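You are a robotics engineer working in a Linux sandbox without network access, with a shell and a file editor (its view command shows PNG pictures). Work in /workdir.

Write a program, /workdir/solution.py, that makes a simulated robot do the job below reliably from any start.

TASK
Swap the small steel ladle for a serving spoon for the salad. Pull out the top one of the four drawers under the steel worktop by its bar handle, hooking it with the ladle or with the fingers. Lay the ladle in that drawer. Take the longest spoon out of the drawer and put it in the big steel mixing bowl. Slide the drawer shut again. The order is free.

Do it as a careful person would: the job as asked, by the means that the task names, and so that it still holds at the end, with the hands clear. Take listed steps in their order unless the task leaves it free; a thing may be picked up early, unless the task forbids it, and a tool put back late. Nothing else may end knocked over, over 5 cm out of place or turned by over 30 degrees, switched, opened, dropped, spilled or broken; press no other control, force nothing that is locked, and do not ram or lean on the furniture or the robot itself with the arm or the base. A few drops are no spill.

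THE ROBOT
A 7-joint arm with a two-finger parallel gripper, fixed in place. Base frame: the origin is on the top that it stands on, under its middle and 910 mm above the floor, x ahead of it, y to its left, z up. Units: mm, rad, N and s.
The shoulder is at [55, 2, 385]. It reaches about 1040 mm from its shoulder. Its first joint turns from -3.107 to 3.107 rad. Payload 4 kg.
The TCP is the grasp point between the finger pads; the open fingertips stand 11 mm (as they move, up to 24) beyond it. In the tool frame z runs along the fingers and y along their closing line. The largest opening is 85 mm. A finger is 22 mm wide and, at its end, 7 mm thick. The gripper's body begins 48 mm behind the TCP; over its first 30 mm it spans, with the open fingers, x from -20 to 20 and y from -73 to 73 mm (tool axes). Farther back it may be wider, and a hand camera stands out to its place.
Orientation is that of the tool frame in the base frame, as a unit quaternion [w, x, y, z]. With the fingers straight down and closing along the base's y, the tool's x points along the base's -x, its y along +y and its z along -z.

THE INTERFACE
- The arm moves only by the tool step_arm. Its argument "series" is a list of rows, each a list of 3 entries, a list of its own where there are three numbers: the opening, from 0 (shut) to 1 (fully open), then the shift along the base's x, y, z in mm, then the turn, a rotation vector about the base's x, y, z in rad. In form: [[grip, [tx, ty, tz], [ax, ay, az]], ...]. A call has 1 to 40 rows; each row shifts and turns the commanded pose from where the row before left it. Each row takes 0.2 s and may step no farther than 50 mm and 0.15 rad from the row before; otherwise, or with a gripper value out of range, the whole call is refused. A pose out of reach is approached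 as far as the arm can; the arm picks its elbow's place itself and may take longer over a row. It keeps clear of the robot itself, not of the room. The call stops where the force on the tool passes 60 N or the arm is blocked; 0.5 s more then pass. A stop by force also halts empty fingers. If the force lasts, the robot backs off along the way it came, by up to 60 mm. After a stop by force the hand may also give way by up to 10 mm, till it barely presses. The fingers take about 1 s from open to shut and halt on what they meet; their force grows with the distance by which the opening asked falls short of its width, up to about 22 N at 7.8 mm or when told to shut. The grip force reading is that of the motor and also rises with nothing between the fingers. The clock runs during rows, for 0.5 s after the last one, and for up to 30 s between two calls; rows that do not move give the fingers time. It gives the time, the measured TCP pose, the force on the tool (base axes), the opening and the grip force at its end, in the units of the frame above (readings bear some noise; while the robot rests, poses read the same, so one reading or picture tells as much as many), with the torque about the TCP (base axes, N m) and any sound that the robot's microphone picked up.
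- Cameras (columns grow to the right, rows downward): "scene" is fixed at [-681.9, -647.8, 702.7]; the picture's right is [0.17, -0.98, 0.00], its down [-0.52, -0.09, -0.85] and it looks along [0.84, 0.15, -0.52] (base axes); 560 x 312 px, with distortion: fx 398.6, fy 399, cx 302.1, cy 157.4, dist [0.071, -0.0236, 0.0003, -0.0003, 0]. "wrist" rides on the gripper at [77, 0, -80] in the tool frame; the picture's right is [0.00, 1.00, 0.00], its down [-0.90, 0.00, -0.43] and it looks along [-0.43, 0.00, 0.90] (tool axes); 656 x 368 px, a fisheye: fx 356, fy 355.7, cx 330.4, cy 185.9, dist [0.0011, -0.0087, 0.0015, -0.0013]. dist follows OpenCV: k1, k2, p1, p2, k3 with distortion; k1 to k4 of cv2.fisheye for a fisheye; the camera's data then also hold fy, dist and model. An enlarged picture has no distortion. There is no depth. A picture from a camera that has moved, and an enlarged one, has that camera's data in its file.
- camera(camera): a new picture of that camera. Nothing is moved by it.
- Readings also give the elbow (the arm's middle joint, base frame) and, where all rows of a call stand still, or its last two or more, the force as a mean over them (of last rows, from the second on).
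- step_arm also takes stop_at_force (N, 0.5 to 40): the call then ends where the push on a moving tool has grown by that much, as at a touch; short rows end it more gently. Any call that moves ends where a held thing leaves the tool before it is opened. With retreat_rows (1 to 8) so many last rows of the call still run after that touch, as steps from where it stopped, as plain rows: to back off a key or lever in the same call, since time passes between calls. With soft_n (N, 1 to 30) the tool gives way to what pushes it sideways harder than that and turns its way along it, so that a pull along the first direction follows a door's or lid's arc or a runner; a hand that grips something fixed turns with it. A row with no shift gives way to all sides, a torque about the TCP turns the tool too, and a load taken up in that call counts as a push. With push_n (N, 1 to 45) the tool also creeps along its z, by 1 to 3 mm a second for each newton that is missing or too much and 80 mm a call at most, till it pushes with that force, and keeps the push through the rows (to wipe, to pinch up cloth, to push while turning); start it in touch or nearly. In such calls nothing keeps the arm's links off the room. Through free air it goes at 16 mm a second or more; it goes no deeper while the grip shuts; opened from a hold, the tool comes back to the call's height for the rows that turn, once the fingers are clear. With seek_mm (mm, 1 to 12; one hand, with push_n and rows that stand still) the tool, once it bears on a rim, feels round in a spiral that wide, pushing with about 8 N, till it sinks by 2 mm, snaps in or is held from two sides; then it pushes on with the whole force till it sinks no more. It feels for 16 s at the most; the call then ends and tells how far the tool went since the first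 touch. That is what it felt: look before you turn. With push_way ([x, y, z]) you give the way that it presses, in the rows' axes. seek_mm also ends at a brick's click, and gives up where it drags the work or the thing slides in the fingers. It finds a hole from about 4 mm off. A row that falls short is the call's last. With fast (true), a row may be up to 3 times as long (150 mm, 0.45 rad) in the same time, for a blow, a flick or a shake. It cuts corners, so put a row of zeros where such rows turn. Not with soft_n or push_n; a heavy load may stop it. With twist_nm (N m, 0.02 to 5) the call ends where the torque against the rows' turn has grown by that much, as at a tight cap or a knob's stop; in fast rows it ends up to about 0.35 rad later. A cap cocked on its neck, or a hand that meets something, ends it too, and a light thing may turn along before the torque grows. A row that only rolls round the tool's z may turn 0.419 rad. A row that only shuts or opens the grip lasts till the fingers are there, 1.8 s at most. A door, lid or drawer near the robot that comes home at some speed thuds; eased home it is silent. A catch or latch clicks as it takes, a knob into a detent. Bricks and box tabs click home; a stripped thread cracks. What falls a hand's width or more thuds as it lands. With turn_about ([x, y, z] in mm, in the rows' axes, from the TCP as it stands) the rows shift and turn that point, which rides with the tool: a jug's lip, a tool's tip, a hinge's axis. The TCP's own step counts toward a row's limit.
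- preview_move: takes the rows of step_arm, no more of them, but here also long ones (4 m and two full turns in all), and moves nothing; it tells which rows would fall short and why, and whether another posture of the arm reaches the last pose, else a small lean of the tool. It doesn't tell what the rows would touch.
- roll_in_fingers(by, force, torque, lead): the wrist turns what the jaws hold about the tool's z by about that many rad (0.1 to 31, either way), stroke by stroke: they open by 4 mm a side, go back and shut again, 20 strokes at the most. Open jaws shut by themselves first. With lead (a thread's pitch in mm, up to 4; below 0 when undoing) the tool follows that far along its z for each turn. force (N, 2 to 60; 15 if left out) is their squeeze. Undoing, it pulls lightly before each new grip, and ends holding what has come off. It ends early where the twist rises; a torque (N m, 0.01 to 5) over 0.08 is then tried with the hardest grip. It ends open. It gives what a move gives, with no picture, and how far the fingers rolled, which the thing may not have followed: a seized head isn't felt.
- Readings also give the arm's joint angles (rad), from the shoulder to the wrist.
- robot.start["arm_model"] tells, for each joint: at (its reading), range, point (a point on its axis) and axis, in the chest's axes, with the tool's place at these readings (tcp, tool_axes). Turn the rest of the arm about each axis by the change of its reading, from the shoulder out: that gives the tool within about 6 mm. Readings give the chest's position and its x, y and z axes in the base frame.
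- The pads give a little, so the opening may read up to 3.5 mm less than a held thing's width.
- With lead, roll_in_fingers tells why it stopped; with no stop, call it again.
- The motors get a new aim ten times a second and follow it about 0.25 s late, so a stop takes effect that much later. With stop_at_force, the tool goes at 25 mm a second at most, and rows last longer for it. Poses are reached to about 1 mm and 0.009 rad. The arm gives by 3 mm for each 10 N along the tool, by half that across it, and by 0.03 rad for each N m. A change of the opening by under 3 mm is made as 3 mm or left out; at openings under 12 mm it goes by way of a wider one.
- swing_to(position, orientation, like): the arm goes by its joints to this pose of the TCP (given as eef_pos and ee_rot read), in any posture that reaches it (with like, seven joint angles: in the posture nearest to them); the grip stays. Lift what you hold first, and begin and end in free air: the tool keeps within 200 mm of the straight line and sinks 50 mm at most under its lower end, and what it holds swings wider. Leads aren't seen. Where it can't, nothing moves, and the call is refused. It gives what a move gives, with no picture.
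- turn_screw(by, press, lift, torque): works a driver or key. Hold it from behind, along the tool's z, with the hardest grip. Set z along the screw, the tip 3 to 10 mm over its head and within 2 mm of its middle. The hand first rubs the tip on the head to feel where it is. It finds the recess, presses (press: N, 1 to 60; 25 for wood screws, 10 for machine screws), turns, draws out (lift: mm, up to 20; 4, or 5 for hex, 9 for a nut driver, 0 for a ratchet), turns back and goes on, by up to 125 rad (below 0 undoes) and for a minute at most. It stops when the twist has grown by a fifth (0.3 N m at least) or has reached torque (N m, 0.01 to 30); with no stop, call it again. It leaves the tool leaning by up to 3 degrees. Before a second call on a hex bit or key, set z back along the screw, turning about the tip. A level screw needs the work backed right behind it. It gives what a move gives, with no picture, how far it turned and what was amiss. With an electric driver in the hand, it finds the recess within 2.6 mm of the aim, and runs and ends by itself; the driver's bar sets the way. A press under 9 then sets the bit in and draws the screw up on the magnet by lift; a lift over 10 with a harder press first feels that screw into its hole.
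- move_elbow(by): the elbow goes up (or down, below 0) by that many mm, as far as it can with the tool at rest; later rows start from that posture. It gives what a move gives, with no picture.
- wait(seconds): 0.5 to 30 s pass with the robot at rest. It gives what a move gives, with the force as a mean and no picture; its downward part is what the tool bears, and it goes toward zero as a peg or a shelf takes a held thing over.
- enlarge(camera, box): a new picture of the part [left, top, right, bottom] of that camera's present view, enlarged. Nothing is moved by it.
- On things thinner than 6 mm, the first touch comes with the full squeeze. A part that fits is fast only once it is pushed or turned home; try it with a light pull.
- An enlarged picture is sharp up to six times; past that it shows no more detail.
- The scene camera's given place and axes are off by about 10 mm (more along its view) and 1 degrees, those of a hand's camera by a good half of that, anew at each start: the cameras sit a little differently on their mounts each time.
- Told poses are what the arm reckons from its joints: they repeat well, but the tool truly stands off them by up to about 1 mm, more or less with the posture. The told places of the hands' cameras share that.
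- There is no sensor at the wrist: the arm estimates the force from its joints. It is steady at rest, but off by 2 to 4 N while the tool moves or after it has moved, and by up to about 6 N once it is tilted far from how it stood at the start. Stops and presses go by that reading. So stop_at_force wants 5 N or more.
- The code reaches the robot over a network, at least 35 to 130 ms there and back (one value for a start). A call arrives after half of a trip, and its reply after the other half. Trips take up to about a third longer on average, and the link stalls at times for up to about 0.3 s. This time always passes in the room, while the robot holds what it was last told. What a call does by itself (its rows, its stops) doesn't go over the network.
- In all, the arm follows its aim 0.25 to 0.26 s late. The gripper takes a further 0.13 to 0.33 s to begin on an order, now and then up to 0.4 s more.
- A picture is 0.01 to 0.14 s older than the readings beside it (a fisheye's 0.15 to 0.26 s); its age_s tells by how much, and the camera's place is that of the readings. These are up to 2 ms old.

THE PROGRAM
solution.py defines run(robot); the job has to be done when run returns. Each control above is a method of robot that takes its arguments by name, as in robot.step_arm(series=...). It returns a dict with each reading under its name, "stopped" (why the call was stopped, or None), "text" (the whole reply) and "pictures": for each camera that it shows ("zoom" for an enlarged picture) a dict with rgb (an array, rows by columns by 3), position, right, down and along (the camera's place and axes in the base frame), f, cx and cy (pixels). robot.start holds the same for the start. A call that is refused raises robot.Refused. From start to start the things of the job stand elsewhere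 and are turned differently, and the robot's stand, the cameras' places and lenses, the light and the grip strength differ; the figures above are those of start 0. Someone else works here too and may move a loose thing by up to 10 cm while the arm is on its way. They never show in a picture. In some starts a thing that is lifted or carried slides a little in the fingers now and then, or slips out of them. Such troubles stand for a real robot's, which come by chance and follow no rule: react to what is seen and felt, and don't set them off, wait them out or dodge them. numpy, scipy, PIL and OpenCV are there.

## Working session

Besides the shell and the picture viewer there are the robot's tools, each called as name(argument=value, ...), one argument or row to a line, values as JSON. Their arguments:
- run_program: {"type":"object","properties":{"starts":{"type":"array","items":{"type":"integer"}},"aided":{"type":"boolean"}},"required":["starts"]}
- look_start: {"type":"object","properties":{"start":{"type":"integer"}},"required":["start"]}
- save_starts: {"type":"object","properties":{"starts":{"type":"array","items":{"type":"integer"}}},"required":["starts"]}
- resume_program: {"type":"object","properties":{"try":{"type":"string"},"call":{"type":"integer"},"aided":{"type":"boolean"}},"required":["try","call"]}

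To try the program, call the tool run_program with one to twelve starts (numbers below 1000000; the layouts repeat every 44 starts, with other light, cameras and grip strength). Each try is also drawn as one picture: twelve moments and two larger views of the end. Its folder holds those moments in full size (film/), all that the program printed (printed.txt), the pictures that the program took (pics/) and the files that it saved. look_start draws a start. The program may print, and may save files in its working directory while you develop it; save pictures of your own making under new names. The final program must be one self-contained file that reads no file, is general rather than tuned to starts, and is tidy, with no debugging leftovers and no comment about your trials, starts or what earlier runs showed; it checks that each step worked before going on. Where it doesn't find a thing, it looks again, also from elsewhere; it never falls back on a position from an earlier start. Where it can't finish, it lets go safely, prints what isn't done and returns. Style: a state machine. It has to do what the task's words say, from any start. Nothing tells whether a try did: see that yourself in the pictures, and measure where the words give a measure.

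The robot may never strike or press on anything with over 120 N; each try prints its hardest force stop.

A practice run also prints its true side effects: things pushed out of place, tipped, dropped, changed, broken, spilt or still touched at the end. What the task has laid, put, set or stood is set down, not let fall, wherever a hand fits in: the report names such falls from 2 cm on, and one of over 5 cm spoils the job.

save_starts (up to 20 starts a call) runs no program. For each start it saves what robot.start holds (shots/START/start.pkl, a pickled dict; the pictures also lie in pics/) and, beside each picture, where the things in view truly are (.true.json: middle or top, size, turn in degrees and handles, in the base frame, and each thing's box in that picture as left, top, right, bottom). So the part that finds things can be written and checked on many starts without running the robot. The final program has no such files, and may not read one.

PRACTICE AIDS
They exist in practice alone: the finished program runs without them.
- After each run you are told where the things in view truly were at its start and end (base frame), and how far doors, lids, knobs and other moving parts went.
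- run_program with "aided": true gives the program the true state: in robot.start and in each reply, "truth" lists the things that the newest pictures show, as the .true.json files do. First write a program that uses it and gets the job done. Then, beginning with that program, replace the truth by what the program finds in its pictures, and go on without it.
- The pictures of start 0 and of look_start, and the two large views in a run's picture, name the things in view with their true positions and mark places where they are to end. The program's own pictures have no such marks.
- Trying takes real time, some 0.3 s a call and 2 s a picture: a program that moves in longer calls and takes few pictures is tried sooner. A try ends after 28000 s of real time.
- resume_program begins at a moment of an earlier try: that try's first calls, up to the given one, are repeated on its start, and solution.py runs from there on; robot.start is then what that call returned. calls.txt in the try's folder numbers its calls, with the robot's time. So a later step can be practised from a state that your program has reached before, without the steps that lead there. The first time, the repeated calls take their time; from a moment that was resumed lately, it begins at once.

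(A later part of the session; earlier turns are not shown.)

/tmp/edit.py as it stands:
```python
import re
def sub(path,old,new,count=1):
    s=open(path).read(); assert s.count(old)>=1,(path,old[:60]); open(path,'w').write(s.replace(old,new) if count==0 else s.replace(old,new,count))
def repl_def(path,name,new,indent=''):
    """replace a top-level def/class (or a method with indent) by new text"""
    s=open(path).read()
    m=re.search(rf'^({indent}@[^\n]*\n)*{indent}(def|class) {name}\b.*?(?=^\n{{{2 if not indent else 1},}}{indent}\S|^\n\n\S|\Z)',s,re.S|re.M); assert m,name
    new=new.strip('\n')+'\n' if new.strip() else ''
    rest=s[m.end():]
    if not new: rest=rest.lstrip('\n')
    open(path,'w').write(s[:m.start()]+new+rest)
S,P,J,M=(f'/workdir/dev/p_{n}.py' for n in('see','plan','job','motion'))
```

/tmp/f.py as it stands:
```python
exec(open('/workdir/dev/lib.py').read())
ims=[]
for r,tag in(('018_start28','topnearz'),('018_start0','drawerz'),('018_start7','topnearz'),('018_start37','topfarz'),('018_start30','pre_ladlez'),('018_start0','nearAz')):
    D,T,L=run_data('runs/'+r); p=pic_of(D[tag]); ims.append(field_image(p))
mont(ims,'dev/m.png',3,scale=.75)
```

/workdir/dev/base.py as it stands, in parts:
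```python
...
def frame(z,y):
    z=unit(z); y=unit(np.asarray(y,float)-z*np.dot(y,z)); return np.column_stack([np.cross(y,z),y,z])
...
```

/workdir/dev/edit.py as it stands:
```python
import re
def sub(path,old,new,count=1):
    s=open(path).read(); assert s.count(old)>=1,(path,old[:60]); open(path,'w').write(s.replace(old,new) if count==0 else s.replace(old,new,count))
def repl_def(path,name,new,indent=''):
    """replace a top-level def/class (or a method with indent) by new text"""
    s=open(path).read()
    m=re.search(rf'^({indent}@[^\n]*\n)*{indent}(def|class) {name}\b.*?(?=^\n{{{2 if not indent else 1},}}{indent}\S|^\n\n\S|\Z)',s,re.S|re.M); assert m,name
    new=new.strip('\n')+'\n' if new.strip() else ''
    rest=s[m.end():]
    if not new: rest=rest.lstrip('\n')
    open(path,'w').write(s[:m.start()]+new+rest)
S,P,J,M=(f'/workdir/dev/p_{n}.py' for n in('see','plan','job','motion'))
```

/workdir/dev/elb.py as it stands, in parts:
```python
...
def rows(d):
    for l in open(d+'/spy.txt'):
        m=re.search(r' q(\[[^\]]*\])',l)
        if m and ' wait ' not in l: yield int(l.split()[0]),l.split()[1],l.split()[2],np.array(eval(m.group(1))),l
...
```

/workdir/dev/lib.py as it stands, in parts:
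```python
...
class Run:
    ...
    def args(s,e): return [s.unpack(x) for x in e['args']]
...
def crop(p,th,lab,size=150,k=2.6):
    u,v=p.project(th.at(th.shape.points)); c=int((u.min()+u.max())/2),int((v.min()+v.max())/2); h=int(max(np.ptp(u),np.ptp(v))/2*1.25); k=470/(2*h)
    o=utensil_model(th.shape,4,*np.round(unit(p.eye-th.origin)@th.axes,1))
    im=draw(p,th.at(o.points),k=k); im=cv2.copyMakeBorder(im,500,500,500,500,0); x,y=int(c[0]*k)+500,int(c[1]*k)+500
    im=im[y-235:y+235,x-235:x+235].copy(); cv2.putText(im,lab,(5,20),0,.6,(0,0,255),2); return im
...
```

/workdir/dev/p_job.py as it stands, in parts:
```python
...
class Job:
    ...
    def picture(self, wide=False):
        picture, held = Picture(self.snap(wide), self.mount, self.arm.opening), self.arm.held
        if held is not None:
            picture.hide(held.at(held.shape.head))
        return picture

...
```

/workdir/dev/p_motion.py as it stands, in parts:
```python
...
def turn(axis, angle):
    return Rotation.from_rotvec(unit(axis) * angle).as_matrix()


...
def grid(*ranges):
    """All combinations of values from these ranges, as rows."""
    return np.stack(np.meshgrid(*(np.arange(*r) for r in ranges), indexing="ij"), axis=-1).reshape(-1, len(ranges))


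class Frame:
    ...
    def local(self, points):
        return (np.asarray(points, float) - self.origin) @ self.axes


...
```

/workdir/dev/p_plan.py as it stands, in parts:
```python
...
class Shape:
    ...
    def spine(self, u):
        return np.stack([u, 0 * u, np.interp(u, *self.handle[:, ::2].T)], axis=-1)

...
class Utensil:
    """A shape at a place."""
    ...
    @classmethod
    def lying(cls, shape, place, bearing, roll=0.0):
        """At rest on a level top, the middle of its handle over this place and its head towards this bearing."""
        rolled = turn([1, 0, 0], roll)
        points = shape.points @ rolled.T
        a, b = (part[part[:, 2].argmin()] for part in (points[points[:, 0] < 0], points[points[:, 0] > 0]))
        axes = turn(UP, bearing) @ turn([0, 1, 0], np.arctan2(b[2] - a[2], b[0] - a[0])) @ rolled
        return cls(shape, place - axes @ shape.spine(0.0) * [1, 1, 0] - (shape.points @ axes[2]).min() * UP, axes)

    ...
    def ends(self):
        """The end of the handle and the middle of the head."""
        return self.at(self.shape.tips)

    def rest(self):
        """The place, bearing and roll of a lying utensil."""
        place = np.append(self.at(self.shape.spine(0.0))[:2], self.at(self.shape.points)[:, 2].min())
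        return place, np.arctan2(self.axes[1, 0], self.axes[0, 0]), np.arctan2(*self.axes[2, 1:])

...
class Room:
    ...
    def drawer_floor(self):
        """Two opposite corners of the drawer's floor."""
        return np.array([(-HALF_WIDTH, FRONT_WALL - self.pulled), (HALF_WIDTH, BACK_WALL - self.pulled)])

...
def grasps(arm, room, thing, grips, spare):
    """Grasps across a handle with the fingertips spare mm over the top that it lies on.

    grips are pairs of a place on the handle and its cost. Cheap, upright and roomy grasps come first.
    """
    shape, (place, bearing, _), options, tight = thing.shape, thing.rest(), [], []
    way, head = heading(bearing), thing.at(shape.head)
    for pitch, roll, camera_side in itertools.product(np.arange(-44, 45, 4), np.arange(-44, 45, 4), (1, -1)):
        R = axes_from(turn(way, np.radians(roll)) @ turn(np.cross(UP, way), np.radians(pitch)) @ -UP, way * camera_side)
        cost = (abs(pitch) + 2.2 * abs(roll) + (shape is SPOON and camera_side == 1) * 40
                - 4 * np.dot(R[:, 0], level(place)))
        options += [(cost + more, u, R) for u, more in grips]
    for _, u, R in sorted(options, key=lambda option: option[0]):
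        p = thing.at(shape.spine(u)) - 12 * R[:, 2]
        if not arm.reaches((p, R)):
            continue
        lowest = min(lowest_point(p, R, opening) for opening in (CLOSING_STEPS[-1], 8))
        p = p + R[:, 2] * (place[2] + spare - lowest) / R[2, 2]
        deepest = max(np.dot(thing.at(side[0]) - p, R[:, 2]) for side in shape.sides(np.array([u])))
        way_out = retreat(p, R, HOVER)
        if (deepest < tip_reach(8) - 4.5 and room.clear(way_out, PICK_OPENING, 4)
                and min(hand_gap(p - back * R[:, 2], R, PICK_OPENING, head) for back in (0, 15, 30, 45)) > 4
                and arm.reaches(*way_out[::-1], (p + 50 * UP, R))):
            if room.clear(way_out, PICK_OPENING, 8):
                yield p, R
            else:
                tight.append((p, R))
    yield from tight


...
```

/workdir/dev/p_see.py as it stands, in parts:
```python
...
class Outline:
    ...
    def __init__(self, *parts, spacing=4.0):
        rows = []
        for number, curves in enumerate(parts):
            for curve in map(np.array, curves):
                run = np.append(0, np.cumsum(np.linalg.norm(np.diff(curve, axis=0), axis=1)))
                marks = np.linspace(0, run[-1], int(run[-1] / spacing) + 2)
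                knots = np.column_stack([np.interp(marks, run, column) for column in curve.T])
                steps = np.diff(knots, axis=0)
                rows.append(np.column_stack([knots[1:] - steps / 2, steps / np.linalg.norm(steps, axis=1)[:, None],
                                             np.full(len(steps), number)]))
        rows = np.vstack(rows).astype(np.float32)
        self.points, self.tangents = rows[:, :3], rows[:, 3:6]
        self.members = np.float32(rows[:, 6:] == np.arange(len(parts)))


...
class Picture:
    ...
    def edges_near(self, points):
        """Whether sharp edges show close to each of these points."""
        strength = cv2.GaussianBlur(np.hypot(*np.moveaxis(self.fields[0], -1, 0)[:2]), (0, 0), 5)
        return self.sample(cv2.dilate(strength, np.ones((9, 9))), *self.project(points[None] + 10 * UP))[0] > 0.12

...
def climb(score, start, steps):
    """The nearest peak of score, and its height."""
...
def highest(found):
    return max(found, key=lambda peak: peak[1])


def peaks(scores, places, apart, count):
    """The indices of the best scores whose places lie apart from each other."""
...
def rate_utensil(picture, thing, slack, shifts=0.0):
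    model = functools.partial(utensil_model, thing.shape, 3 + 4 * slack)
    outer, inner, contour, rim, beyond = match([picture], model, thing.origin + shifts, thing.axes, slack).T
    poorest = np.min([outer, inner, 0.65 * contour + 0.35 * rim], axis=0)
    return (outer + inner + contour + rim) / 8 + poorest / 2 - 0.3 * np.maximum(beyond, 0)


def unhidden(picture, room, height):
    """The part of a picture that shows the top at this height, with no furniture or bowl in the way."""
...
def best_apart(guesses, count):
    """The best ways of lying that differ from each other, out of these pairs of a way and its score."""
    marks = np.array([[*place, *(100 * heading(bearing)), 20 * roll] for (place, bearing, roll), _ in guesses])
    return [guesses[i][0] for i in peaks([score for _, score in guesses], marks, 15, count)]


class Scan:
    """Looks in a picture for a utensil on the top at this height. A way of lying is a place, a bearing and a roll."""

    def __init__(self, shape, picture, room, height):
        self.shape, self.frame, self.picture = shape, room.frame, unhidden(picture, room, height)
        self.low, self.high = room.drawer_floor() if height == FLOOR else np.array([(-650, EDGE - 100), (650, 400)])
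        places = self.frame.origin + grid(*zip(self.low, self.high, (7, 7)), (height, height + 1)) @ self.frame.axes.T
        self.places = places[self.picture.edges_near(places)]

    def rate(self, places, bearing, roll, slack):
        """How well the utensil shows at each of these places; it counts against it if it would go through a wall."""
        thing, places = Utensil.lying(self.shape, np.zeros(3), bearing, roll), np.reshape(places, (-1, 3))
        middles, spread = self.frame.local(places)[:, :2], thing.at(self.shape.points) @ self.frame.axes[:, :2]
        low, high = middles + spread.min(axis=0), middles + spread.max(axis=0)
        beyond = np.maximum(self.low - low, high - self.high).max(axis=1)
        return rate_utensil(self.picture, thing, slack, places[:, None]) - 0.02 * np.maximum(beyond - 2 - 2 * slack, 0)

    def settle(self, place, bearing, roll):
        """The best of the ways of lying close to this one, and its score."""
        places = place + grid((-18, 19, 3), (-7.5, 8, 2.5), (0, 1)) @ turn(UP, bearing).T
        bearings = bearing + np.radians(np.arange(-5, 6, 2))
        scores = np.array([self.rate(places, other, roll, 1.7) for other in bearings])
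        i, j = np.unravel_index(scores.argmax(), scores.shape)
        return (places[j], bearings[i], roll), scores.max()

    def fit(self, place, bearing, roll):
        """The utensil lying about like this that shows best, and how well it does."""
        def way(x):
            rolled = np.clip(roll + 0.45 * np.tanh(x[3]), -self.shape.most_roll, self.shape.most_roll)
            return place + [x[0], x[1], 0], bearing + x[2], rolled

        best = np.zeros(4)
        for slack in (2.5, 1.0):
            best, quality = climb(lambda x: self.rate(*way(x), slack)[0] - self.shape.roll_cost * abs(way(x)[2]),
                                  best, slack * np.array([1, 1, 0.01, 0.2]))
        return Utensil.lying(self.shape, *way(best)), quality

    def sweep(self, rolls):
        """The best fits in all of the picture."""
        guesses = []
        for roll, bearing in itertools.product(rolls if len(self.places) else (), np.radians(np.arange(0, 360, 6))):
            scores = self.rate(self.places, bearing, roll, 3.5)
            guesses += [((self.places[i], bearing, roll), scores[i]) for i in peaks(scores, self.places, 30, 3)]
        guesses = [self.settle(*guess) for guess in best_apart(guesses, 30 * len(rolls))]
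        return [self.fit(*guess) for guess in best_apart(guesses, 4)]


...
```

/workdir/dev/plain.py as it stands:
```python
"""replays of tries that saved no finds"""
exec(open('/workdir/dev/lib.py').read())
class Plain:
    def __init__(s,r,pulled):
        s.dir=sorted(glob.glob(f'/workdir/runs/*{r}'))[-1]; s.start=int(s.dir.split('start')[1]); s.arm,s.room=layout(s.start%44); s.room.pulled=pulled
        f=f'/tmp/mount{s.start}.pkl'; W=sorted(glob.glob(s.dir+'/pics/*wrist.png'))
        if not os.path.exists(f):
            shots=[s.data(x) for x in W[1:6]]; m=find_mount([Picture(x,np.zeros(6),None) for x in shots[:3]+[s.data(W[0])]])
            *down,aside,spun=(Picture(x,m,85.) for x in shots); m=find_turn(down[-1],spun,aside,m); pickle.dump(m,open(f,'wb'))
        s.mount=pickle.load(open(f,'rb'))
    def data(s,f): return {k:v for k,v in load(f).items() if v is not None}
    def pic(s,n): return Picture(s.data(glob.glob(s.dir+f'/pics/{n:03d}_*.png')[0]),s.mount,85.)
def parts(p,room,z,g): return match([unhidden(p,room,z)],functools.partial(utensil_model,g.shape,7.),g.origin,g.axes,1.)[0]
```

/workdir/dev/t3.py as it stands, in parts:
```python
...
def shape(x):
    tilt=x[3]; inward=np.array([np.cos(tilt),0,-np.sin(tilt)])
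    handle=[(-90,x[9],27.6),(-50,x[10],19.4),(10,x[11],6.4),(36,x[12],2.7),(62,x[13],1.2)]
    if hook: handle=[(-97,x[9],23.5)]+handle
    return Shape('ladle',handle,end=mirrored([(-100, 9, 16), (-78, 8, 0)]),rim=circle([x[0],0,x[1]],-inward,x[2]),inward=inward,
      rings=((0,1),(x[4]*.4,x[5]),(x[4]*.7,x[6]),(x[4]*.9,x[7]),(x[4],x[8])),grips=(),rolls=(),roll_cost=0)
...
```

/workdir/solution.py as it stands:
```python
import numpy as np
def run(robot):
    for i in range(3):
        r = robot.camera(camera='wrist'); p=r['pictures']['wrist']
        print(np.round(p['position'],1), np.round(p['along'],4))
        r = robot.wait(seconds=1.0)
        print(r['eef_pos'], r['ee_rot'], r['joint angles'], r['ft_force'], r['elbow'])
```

```bash
cd /workdir; for f in motion plan see job; do cp dev/p_$f.py dev/p_${f}_v10.py; done; python - <<'E'
exec(open('dev/edit.py').read())
sub(P,'''    def lying(cls, shape, place, bearing, roll=0.0):
        """At rest on a level top, the middle of its handle over this place and its head towards this bearing."""
''','''    def lying(cls, shape, place, bearing, roll=0.0, rise=0.0):
        """At rest on a level top, the middle of its handle over this place and its head towards this bearing.

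        Its handle may be propped up by the angle rise.
        """
''')
sub(P,"np.arctan2(b[2] - a[2], b[0] - a[0])) @ rolled","np.arctan2(b[2] - a[2], b[0] - a[0]) + rise) @ rolled")
sub(P,"""        p = p + R[:, 2] * (place[2] + spare - lowest) / R[2, 2]
""","""        p = p + R[:, 2] * (max(place[2] + spare, thing.at(shape.spine(u))[2] - 26) - lowest) / R[2, 2]
""")
repl_def(S,'Scan','''
class Scan:
    """Looks in a picture for a utensil on the top at this height. A way of lying is a place, a bearing and a roll.

    With a rise, the utensil's handle is propped up by about that angle on a wall of the drawer.
    """

    def __init__(self, shape, picture, room, height, rise=0.0):
        self.shape, self.frame, self.rise = shape, room.frame, rise
        self.picture = picture if rise else unhidden(picture, room, height)
        self.low, self.high = room.drawer_floor() if height == FLOOR else np.array([(-650, EDGE - 100), (650, 400)])
        places = self.frame.origin + grid(*zip(self.low, self.high, (7, 7)), (height, height + 1)) @ self.frame.axes.T
        self.places = places[self.picture.edges_near(places + 90 * rise * UP)]

    def misfit(self, thing, places):
        """How far a utensil put at each of these places goes through a wall or, if propped up, keeps off the walls."""
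        points = thing.at(self.shape.points)
        spread = points[points[:, 2] < WALL_TOP - FLOOR] @ self.frame.axes[:, :2]
        middles = self.frame.local(places)[:, :2]
        beyond = np.maximum(self.low - middles - spread.min(axis=0), middles + spread.max(axis=0) - self.high)
        return np.abs(beyond.max(axis=1)) - 8 if self.rise else beyond.max(axis=1)

    def rate(self, places, bearing, roll, slack, more_rise=0.0):
        """How well the utensil shows at each of these places, and fits in there."""
        thing = Utensil.lying(self.shape, np.zeros(3), bearing, roll, self.rise + more_rise)
        places = np.reshape(places, (-1, 3))
        misfit = np.maximum(self.misfit(thing, places) - 2 - 2 * slack, 0)
        return rate_utensil(self.picture, thing, slack, places[:, None]) - 0.02 * misfit

    def settle(self, place, bearing, roll):
        """The best of the ways of lying close to this one, and its score."""
        places = place + grid((-18, 19, 3), (-7.5, 8, 2.5), (0, 1)) @ turn(UP, bearing).T
        bearings = bearing + np.radians(np.arange(-5, 6, 2))
        scores = np.array([self.rate(places, other, roll, 1.7) for other in bearings])
        i, j = np.unravel_index(scores.argmax(), scores.shape)
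        return (places[j], bearings[i], roll), scores.max()

    def fit(self, place, bearing, roll):
        """The utensil lying about like this that shows best, and how well it does."""
        def way(x):
            rolled = np.clip(roll + 0.45 * np.tanh(x[3]), -self.shape.most_roll, self.shape.most_roll)
            return place + [x[0], x[1], 0], bearing + x[2], rolled

        def score(x, slack):
            return self.rate(*way(x), slack, x[4:].sum())[0] - self.shape.roll_cost * abs(way(x)[2])

        steps = np.array([1, 1, 0.01, 0.2, 0.02][:5 if self.rise else 4])
        best = 0 * steps
        for slack in (2.5, 1.0):
            best, quality = climb(lambda x: score(x, slack), best, slack * steps)
        return Utensil.lying(self.shape, *way(best), self.rise + best[4:].sum()), quality

    def sweep(self, rolls):
        """The best fits in all of the picture."""
        guesses = []
        for roll, bearing in itertools.product(rolls, np.radians(np.arange(0, 360, 6))):
            thing = Utensil.lying(self.shape, np.zeros(3), bearing, roll, self.rise)
            places = self.places[self.misfit(thing, self.places) < 20]
            scores = self.rate(places, bearing, roll, 3.5) if len(places) else []
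            guesses += [((places[i], bearing, roll), scores[i]) for i in peaks(scores, places, 30, 3)]
        guesses = [self.settle(*guess) for guess in best_apart(guesses, 30 * len(rolls))]
        return [self.fit(*guess) for guess in best_apart(guesses, 4)]
''')
E
cat > /tmp/pr1.py <<'E'
exec(open('/workdir/dev/plain.py').read())
R=Plain('061_start1060',357.3); room=R.room; ims=[]
for n in(177,180,197,211,254,149,257):
    p=R.pic(n); t0=time.time(); fits=[]
    for rise in(.3,.5,.7):
        f=highest([(None,0)]+Scan(LADLE,p,room,FLOOR,rise).sweep((0,1.4,-1.4,3.14))); fits.append(f)
    th,q=highest(fits); print(n,[round(float(f[1]),2) for f in fits],room.frame.local(th.ends()).round().tolist(),round(th.rest()[2],2),'rise',round(float(-np.arcsin(th.axes[2,0])),2),round(time.time()-t0,1),flush=True)
    ims.append(crop(p,th,f'{n} {q:.2f}'))
cv2.imwrite('/workdir/dev/m.png',cv2.resize(np.vstack([np.hstack(ims[:4]),np.hstack(ims[4:]+ims[:1])]),None,fx=.7,fy=.7))
E
OMP_NUM_THREADS=1 timeout 550 python /tmp/pr1.py
```

```text
177 [0.34, 0.65, 0.36] [[277.0, -67.0, -42.0], [138.0, -29.0, -120.0]] 0.2 rise 0.51 7.5
180 [0.36, 0.59, 0.35] [[277.0, -65.0, -41.0], [138.0, -28.0, -119.0]] 0.16 rise 0.51 6.0
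197 [0.45, 0.48, 0.42] [[232.0, -198.0, -69.0], [209.0, -44.0, -121.0]] -1.64 rise 0.32 6.5
211 [0.3, 0.51, 0.35] [[277.0, -66.0, -42.0], [138.0, -27.0, -119.0]] 0.17 rise 0.51 6.3
254 [0.29, 0.67, 0.3] [[277.0, -68.0, -42.0], [138.0, -28.0, -120.0]] 0.2 rise 0.51 8.7
149 [0.33, 0.36, 0.37] [[202.0, -123.0, -19.0], [215.0, -252.0, -120.0]] 1.44 rise 0.66 7.0
257 [0.36, 0.0, 0.0] [[-176.0, -172.0, -69.0], [-215.0, -21.0, -120.0]] 0.01 rise 0.33 5.3p_see:18: RuntimeWarning: invalid value encountered in divide
```

View /workdir/dev/m.png

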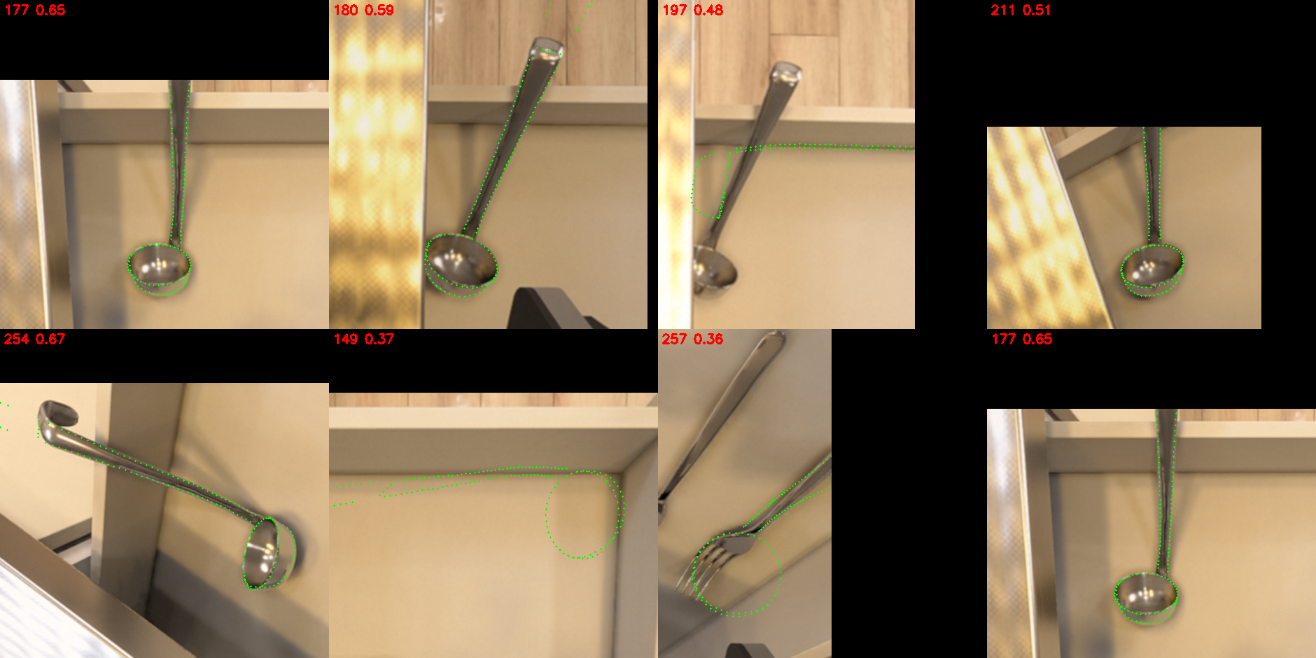

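```bash
cd /workdir; python - <<'E'
exec(open('dev/edit.py').read())
repl_def(S,'misfit','''
    def misfit(self, thing, places):
        """How far a utensil put at each of these places goes through a wall, or its propped handle keeps off one."""
        def beyond(points):
            middles, spread = self.frame.local(places)[:, :2], points @ self.frame.axes[:, :2]
            return np.maximum(self.low - middles - spread.min(axis=0), middles + spread.max(axis=0) - self.high).max(1)

        if not self.rise:
            return beyond(thing.at(self.shape.points))
        spine = thing.at(self.shape.spine(np.arange(self.shape.handle[0, 0], 50, 3)))
        on_wall = spine[[np.argmax(spine[:, 2] < WALL_TOP - FLOOR)]]
        return np.maximum(beyond(thing.at(self.shape.head)), np.abs(beyond(on_wall)) - 8)
''','    ')
sub(S,"""rows.append(np.column_stack([knots[1:] - steps / 2, steps / np.linalg.norm(steps, axis=1)[:, None],
                                             np.full(len(steps), number)]))""","""tangents = steps / (np.linalg.norm(steps, axis=1, keepdims=True) + 1e-9)
                rows.append(np.column_stack([knots[1:] - steps / 2, tangents, np.full(len(steps), number)]))""")
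E
cat > /tmp/pr2.py <<'E'
exec(open('/workdir/dev/plain.py').read())
part=int(sys.argv[1]); RISES=(.35,.5,.65,.8)
def best(shape,p,room,rises=RISES): return highest([(None,0)]+[f for rise in rises for f in Scan(shape,p,room,FLOOR,rise).sweep((0,1.4,-1.4,3.14) if shape is LADLE else (0,))])
if part==0:
    R=Plain('061_start1060',357.3); room=R.room
    for n in(177,180,197,211,254):
        p=R.pic(n); t0=time.time(); print(n,[round(float(best(LADLE,p,room,(r,))[1]),2) for r in(.35,.43,.5,.58,.65)],round(time.time()-t0,1),flush=True)
for d in sorted(glob.glob('/workdir/runs/056_*'))[part::2]:
    R=Run(d.split('/')[-1]); seen=set(); out=[]; t0=time.time()
    for e in R.finds:
        if e['name']=='FloorMap' or e['name']=='find_lying' and e['args'][3][1]==FLOOR:
            A=R.args(e); pics,room=(A[0],A[1]) if e['name']=='FloorMap' else (A[1],A[2])
            for p in pics:
                if p.data['index'] not in seen and len(seen)<6: seen.add(p.data['index']); out.append((p.data['index'],*[round(float(best(s,p,room)[1]),2) for s in(LADLE,SPOON)]))
    print(R.start,out,round(time.time()-t0),flush=True)
E
export OMP_NUM_THREADS=1; (timeout 560 python /tmp/pr2.py 0 > /tmp/c0.txt 2>&1 &); timeout 560 python /tmp/pr2.py 1 > /tmp/c1.txt 2>&1; sleep 15; cat /tmp/c0.txt /tmp/c1.txt
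```

```text
177 [0.66, 0.66, 0.66, 0.66, 0.29] 11.7
180 [0.57, 0.57, 0.57, 0.57, 0.23] 9.7
197 [0.39, 0.46, 0.46, 0.33, 0.34] 10.6
211 [0.5, 0.52, 0.52, 0.34, 0.36] 9.9
254 [0.68, 0.68, 0.68, 0.67, 0.3] 11.0
616 [(13, 0.25, 0.43), (14, 0.27, 0.22), (15, 0.29, 0.47), (23, 0.37, 0.26), (24, 0.21, 0.23), (27, 0.24, 0.26)] 75
620 [(16, 0.28, 0.27), (17, 0.31, 0.28), (18, 0.22, 0.23), (26, 0.24, 0.26), (27, 0.29, 0.32), (29, 0.3, 0.2)] 71
633 [(13, 0.23, 0.25), (14, 0.22, 0.18), (15, 0.1, 0.19), (23, 0.18, 0.22), (24, 0.25, 0.21), (27, 0.35, 0.23)] 68
639 [(13, 0.28, 0.31), (14, 0.35, 0.3), (15, 0.3, 0.28), (23, 0.29, 0.28), (24, 0.24, 0.27), (27, 0.33, 0.29)] 77
644 [(13, 0.25, 0.23), (14, 0.27, 0.24), (15, 0.3, 0.22), (23, 0.27, 0.25), (24, 0.29, 0.23), (27, 0.25, 0.24)] 75
617 [(13, 0.31, 0.31), (14, 0.2, 0.29), (15, 0.19, 0.35), (16, 0.24, 0.38), (24, 0.26, 0.31), (25, 0.24, 0.23)] 74
621 [(13, 0.27, 0.33), (14, 0.4, 0.26), (15, 0.16, 0.35), (16, 0.2, 0.29), (17, 0.32, 0.3), (21, 0.23, 0.3)] 73
634 [(13, 0.26, 0.22), (14, 0.31, 0.2), (15, 0.26, 0.3), (23, 0.26, 0.2), (24, 0.34, 0.32), (27, 0.29, 0.19)] 71
641 [(13, 0.25, 0.29), (14, 0.17, 0.26), (15, 0.08, 0.22), (23, 0.22, 0.25), (24, 0.29, 0.23), (27, 0.32, 0.22)] 66
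645 [(13, 0.2, 0.2), (14, 0.2, 0.46), (15, 0.18, 0.32), (23, 0.17, 0.18), (24, 0.22, 0.22), (28, 0.18, 0.21)] 71
657 [(13, 0.26, 0.59), (14, 0.34, 0.25), (15, 0.29, 0.29), (23, 0.26, 0.26), (24, 0.28, 0.25), (27, 0.14, 0.17)] 70
```

```bash
cd /workdir && ls dev && wc -l dev/p_*.py | tail -40 && cat dev/build.sh && diff dev/p_see.py dev/p_see_v10.py; diff dev/p_plan.py dev/p_plan_v10.py; diff dev/p_job.py dev/p_job_v10.py
```

```text
R12
R8
aid1.py
base.py
build.sh
chk.py
collect.py
edit.py
elb.py
ends.py
ev.py
ev2.sh
evl.py
fake.py
fake2.py
final_036.py
final_037.py
final_041.py
final_046.py
final_060.py
grip_test.py
head.txt
kf.py
lib.py
m.png
m1.png
m2.png
m3.png
mc.py
mcs.py
mkresume.py
mont.py
mv.py
overview.py
p_job.py
p_job_v10.py
p_job_v3.py
p_job_v4.py
p_job_v5.py
p_job_v6.py
p_job_v7.py
p_job_v8.py
p_job_v9.py
p_motion.py
p_motion_v10.py
p_motion_v3.py
p_motion_v5.py
p_motion_v8.py
p_motion_v9.py
p_plan.py
p_plan_old.py
p_plan_v10.py
p_plan_v2.py
p_plan_v3.py
p_plan_v4.py
p_plan_v5.py
p_plan_v6.py
p_plan_v7.py
p_plan_v8.py
p_plan_v9.py
p_see.py
p_see_v1.py
p_see_v10.py
p_see_v3.py
p_see_v4.py
p_see_v5.py
p_see_v6.py
p_see_v7.py
p_see_v8.py
p_see_v9.py
plain.py
probe.py
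probe2.py
rep.py
resume_fetch.py
samples.py
seeit.py
seeit2.py
show.py
slips.py
sp.py
spoons.pkl
spy.py
sweep.py
t1.py
t2.py
t3.py
t_plan.py
t_pull.py
trk.py
truth.py
vis.py
wrap.py
   518 dev/p_job.py
   518 dev/p_job_v10.py
   431 dev/p_job_v3.py
   474 dev/p_job_v4.py
   483 dev/p_job_v5.py
   495 dev/p_job_v6.py
   500 dev/p_job_v7.py
   515 dev/p_job_v8.py
   512 dev/p_job_v9.py
   295 dev/p_motion.py
   295 dev/p_motion_v10.py
   261 dev/p_motion_v3.py
   273 dev/p_motion_v5.py
   278 dev/p_motion_v8.py
   295 dev/p_motion_v9.py
   489 dev/p_plan.py
   129 dev/p_plan_old.py
   486 dev/p_plan_v10.py
   293 dev/p_plan_v2.py
   354 dev/p_plan_v3.py
   407 dev/p_plan_v4.py
   433 dev/p_plan_v5.py
   436 dev/p_plan_v6.py
   453 dev/p_plan_v7.py
   472 dev/p_plan_v8.py
   486 dev/p_plan_v9.py
   516 dev/p_see.py
   390 dev/p_see_v1.py
   496 dev/p_see_v10.py
   415 dev/p_see_v3.py
   445 dev/p_see_v4.py
   455 dev/p_see_v5.py
   472 dev/p_see_v6.py
   486 dev/p_see_v7.py
   496 dev/p_see_v8.py
   496 dev/p_see_v9.py
 15248 total
#!/bin/bash
# usage: build.sh truth|shadow|real|final
cd /workdir
if [ "$1" = final ]; then cat dev/head.txt dev/p_motion.py dev/p_plan.py dev/p_see.py dev/p_job.py | grep -v '^ *NOTE' > solution.py
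else (cat dev/p_motion.py dev/p_plan.py dev/p_see.py dev/p_job.py; echo "MODE='$1'"; cat dev/truth.py dev/wrap.py) > solution.py; fi
python -c "compile(open('solution.py').read(),'s','exec')"
18,19c18,19
<                 tangents = steps / (np.linalg.norm(steps, axis=1, keepdims=True) + 1e-9)
<                 rows.append(np.column_stack([knots[1:] - steps / 2, tangents, np.full(len(steps), number)]))
---
>                 rows.append(np.column_stack([knots[1:] - steps / 2, steps / np.linalg.norm(steps, axis=1)[:, None],
>                                              np.full(len(steps), number)]))
380c380
<     """Looks in a picture for a utensil on the top at this height. A way of lying is a place, a bearing and a roll.
---
>     """Looks in a picture for a utensil on the top at this height. A way of lying is a place, a bearing and a roll."""
382,387c382,383
<     With a rise, the utensil's handle is propped up by about that angle on a wall of the drawer.
<     """
< 
<     def __init__(self, shape, picture, room, height, rise=0.0):
<         self.shape, self.frame, self.rise = shape, room.frame, rise
<         self.picture = picture if rise else unhidden(picture, room, height)
---
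>     def __init__(self, shape, picture, room, height):
>         self.shape, self.frame, self.picture = shape, room.frame, unhidden(picture, room, height)
390c386
<         self.places = places[self.picture.edges_near(places + 90 * rise * UP)]
---
>         self.places = places[self.picture.edges_near(places)]
392,409c388,394
<     def misfit(self, thing, places):
<         """How far a utensil put at each of these places goes through a wall, or its propped handle keeps off one."""
<         def beyond(points):
<             middles, spread = self.frame.local(places)[:, :2], points @ self.frame.axes[:, :2]
<             return np.maximum(self.low - middles - spread.min(axis=0), middles + spread.max(axis=0) - self.high).max(1)
< 
<         if not self.rise:
<             return beyond(thing.at(self.shape.points))
<         spine = thing.at(self.shape.spine(np.arange(self.shape.handle[0, 0], 50, 3)))
<         on_wall = spine[[np.argmax(spine[:, 2] < WALL_TOP - FLOOR)]]
<         return np.maximum(beyond(thing.at(self.shape.head)), np.abs(beyond(on_wall)) - 8)
< 
<     def rate(self, places, bearing, roll, slack, more_rise=0.0):
<         """How well the utensil shows at each of these places, and fits in there."""
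<         thing = Utensil.lying(self.shape, np.zeros(3), bearing, roll, self.rise + more_rise)
<         places = np.reshape(places, (-1, 3))
<         misfit = np.maximum(self.misfit(thing, places) - 2 - 2 * slack, 0)
<         return rate_utensil(self.picture, thing, slack, places[:, None]) - 0.02 * misfit
---
>     def rate(self, places, bearing, roll, slack):
>         """How well the utensil shows at each of these places; it counts against it if it would go through a wall."""
>         thing, places = Utensil.lying(self.shape, np.zeros(3), bearing, roll), np.reshape(places, (-1, 3))
>         middles, spread = self.frame.local(places)[:, :2], thing.at(self.shape.points) @ self.frame.axes[:, :2]
>         low, high = middles + spread.min(axis=0), middles + spread.max(axis=0)
>         beyond = np.maximum(self.low - low, high - self.high).max(axis=1)
>         return rate_utensil(self.picture, thing, slack, places[:, None]) - 0.02 * np.maximum(beyond - 2 - 2 * slack, 0)
425,429c410
<         def score(x, slack):
<             return self.rate(*way(x), slack, x[4:].sum())[0] - self.shape.roll_cost * abs(way(x)[2])
< 
<         steps = np.array([1, 1, 0.01, 0.2, 0.02][:5 if self.rise else 4])
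<         best = 0 * steps
---
>         best = np.zeros(4)
431,432c412,414
<             best, quality = climb(lambda x: score(x, slack), best, slack * steps)
<         return Utensil.lying(self.shape, *way(best), self.rise + best[4:].sum()), quality
---
>             best, quality = climb(lambda x: self.rate(*way(x), slack)[0] - self.shape.roll_cost * abs(way(x)[2]),
>                                   best, slack * np.array([1, 1, 0.01, 0.2]))
>         return Utensil.lying(self.shape, *way(best)), quality
437,441c419,421
<         for roll, bearing in itertools.product(rolls, np.radians(np.arange(0, 360, 6))):
<             thing = Utensil.lying(self.shape, np.zeros(3), bearing, roll, self.rise)
<             places = self.places[self.misfit(thing, self.places) < 20]
<             scores = self.rate(places, bearing, roll, 3.5) if len(places) else []
<             guesses += [((places[i], bearing, roll), scores[i]) for i in peaks(scores, places, 30, 3)]
---
>         for roll, bearing in itertools.product(rolls if len(self.places) else (), np.radians(np.arange(0, 360, 6))):
>             scores = self.rate(self.places, bearing, roll, 3.5)
>             guesses += [((self.places[i], bearing, roll), scores[i]) for i in peaks(scores, self.places, 30, 3)]
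68,72c68,69
<     def lying(cls, shape, place, bearing, roll=0.0, rise=0.0):
<         """At rest on a level top, the middle of its handle over this place and its head towards this bearing.
< 
<         Its handle may be propped up by the angle rise.
<         """
---
>     def lying(cls, shape, place, bearing, roll=0.0):
>         """At rest on a level top, the middle of its handle over this place and its head towards this bearing."""
76c73
<         axes = turn(UP, bearing) @ turn([0, 1, 0], np.arctan2(b[2] - a[2], b[0] - a[0]) + rise) @ rolled
---
>         axes = turn(UP, bearing) @ turn([0, 1, 0], np.arctan2(b[2] - a[2], b[0] - a[0])) @ rolled
286c283
<         p = p + R[:, 2] * (max(place[2] + spare, thing.at(shape.spine(u))[2] - 26) - lowest) / R[2, 2]
---
>         p = p + R[:, 2] * (place[2] + spare - lowest) / R[2, 2]
```

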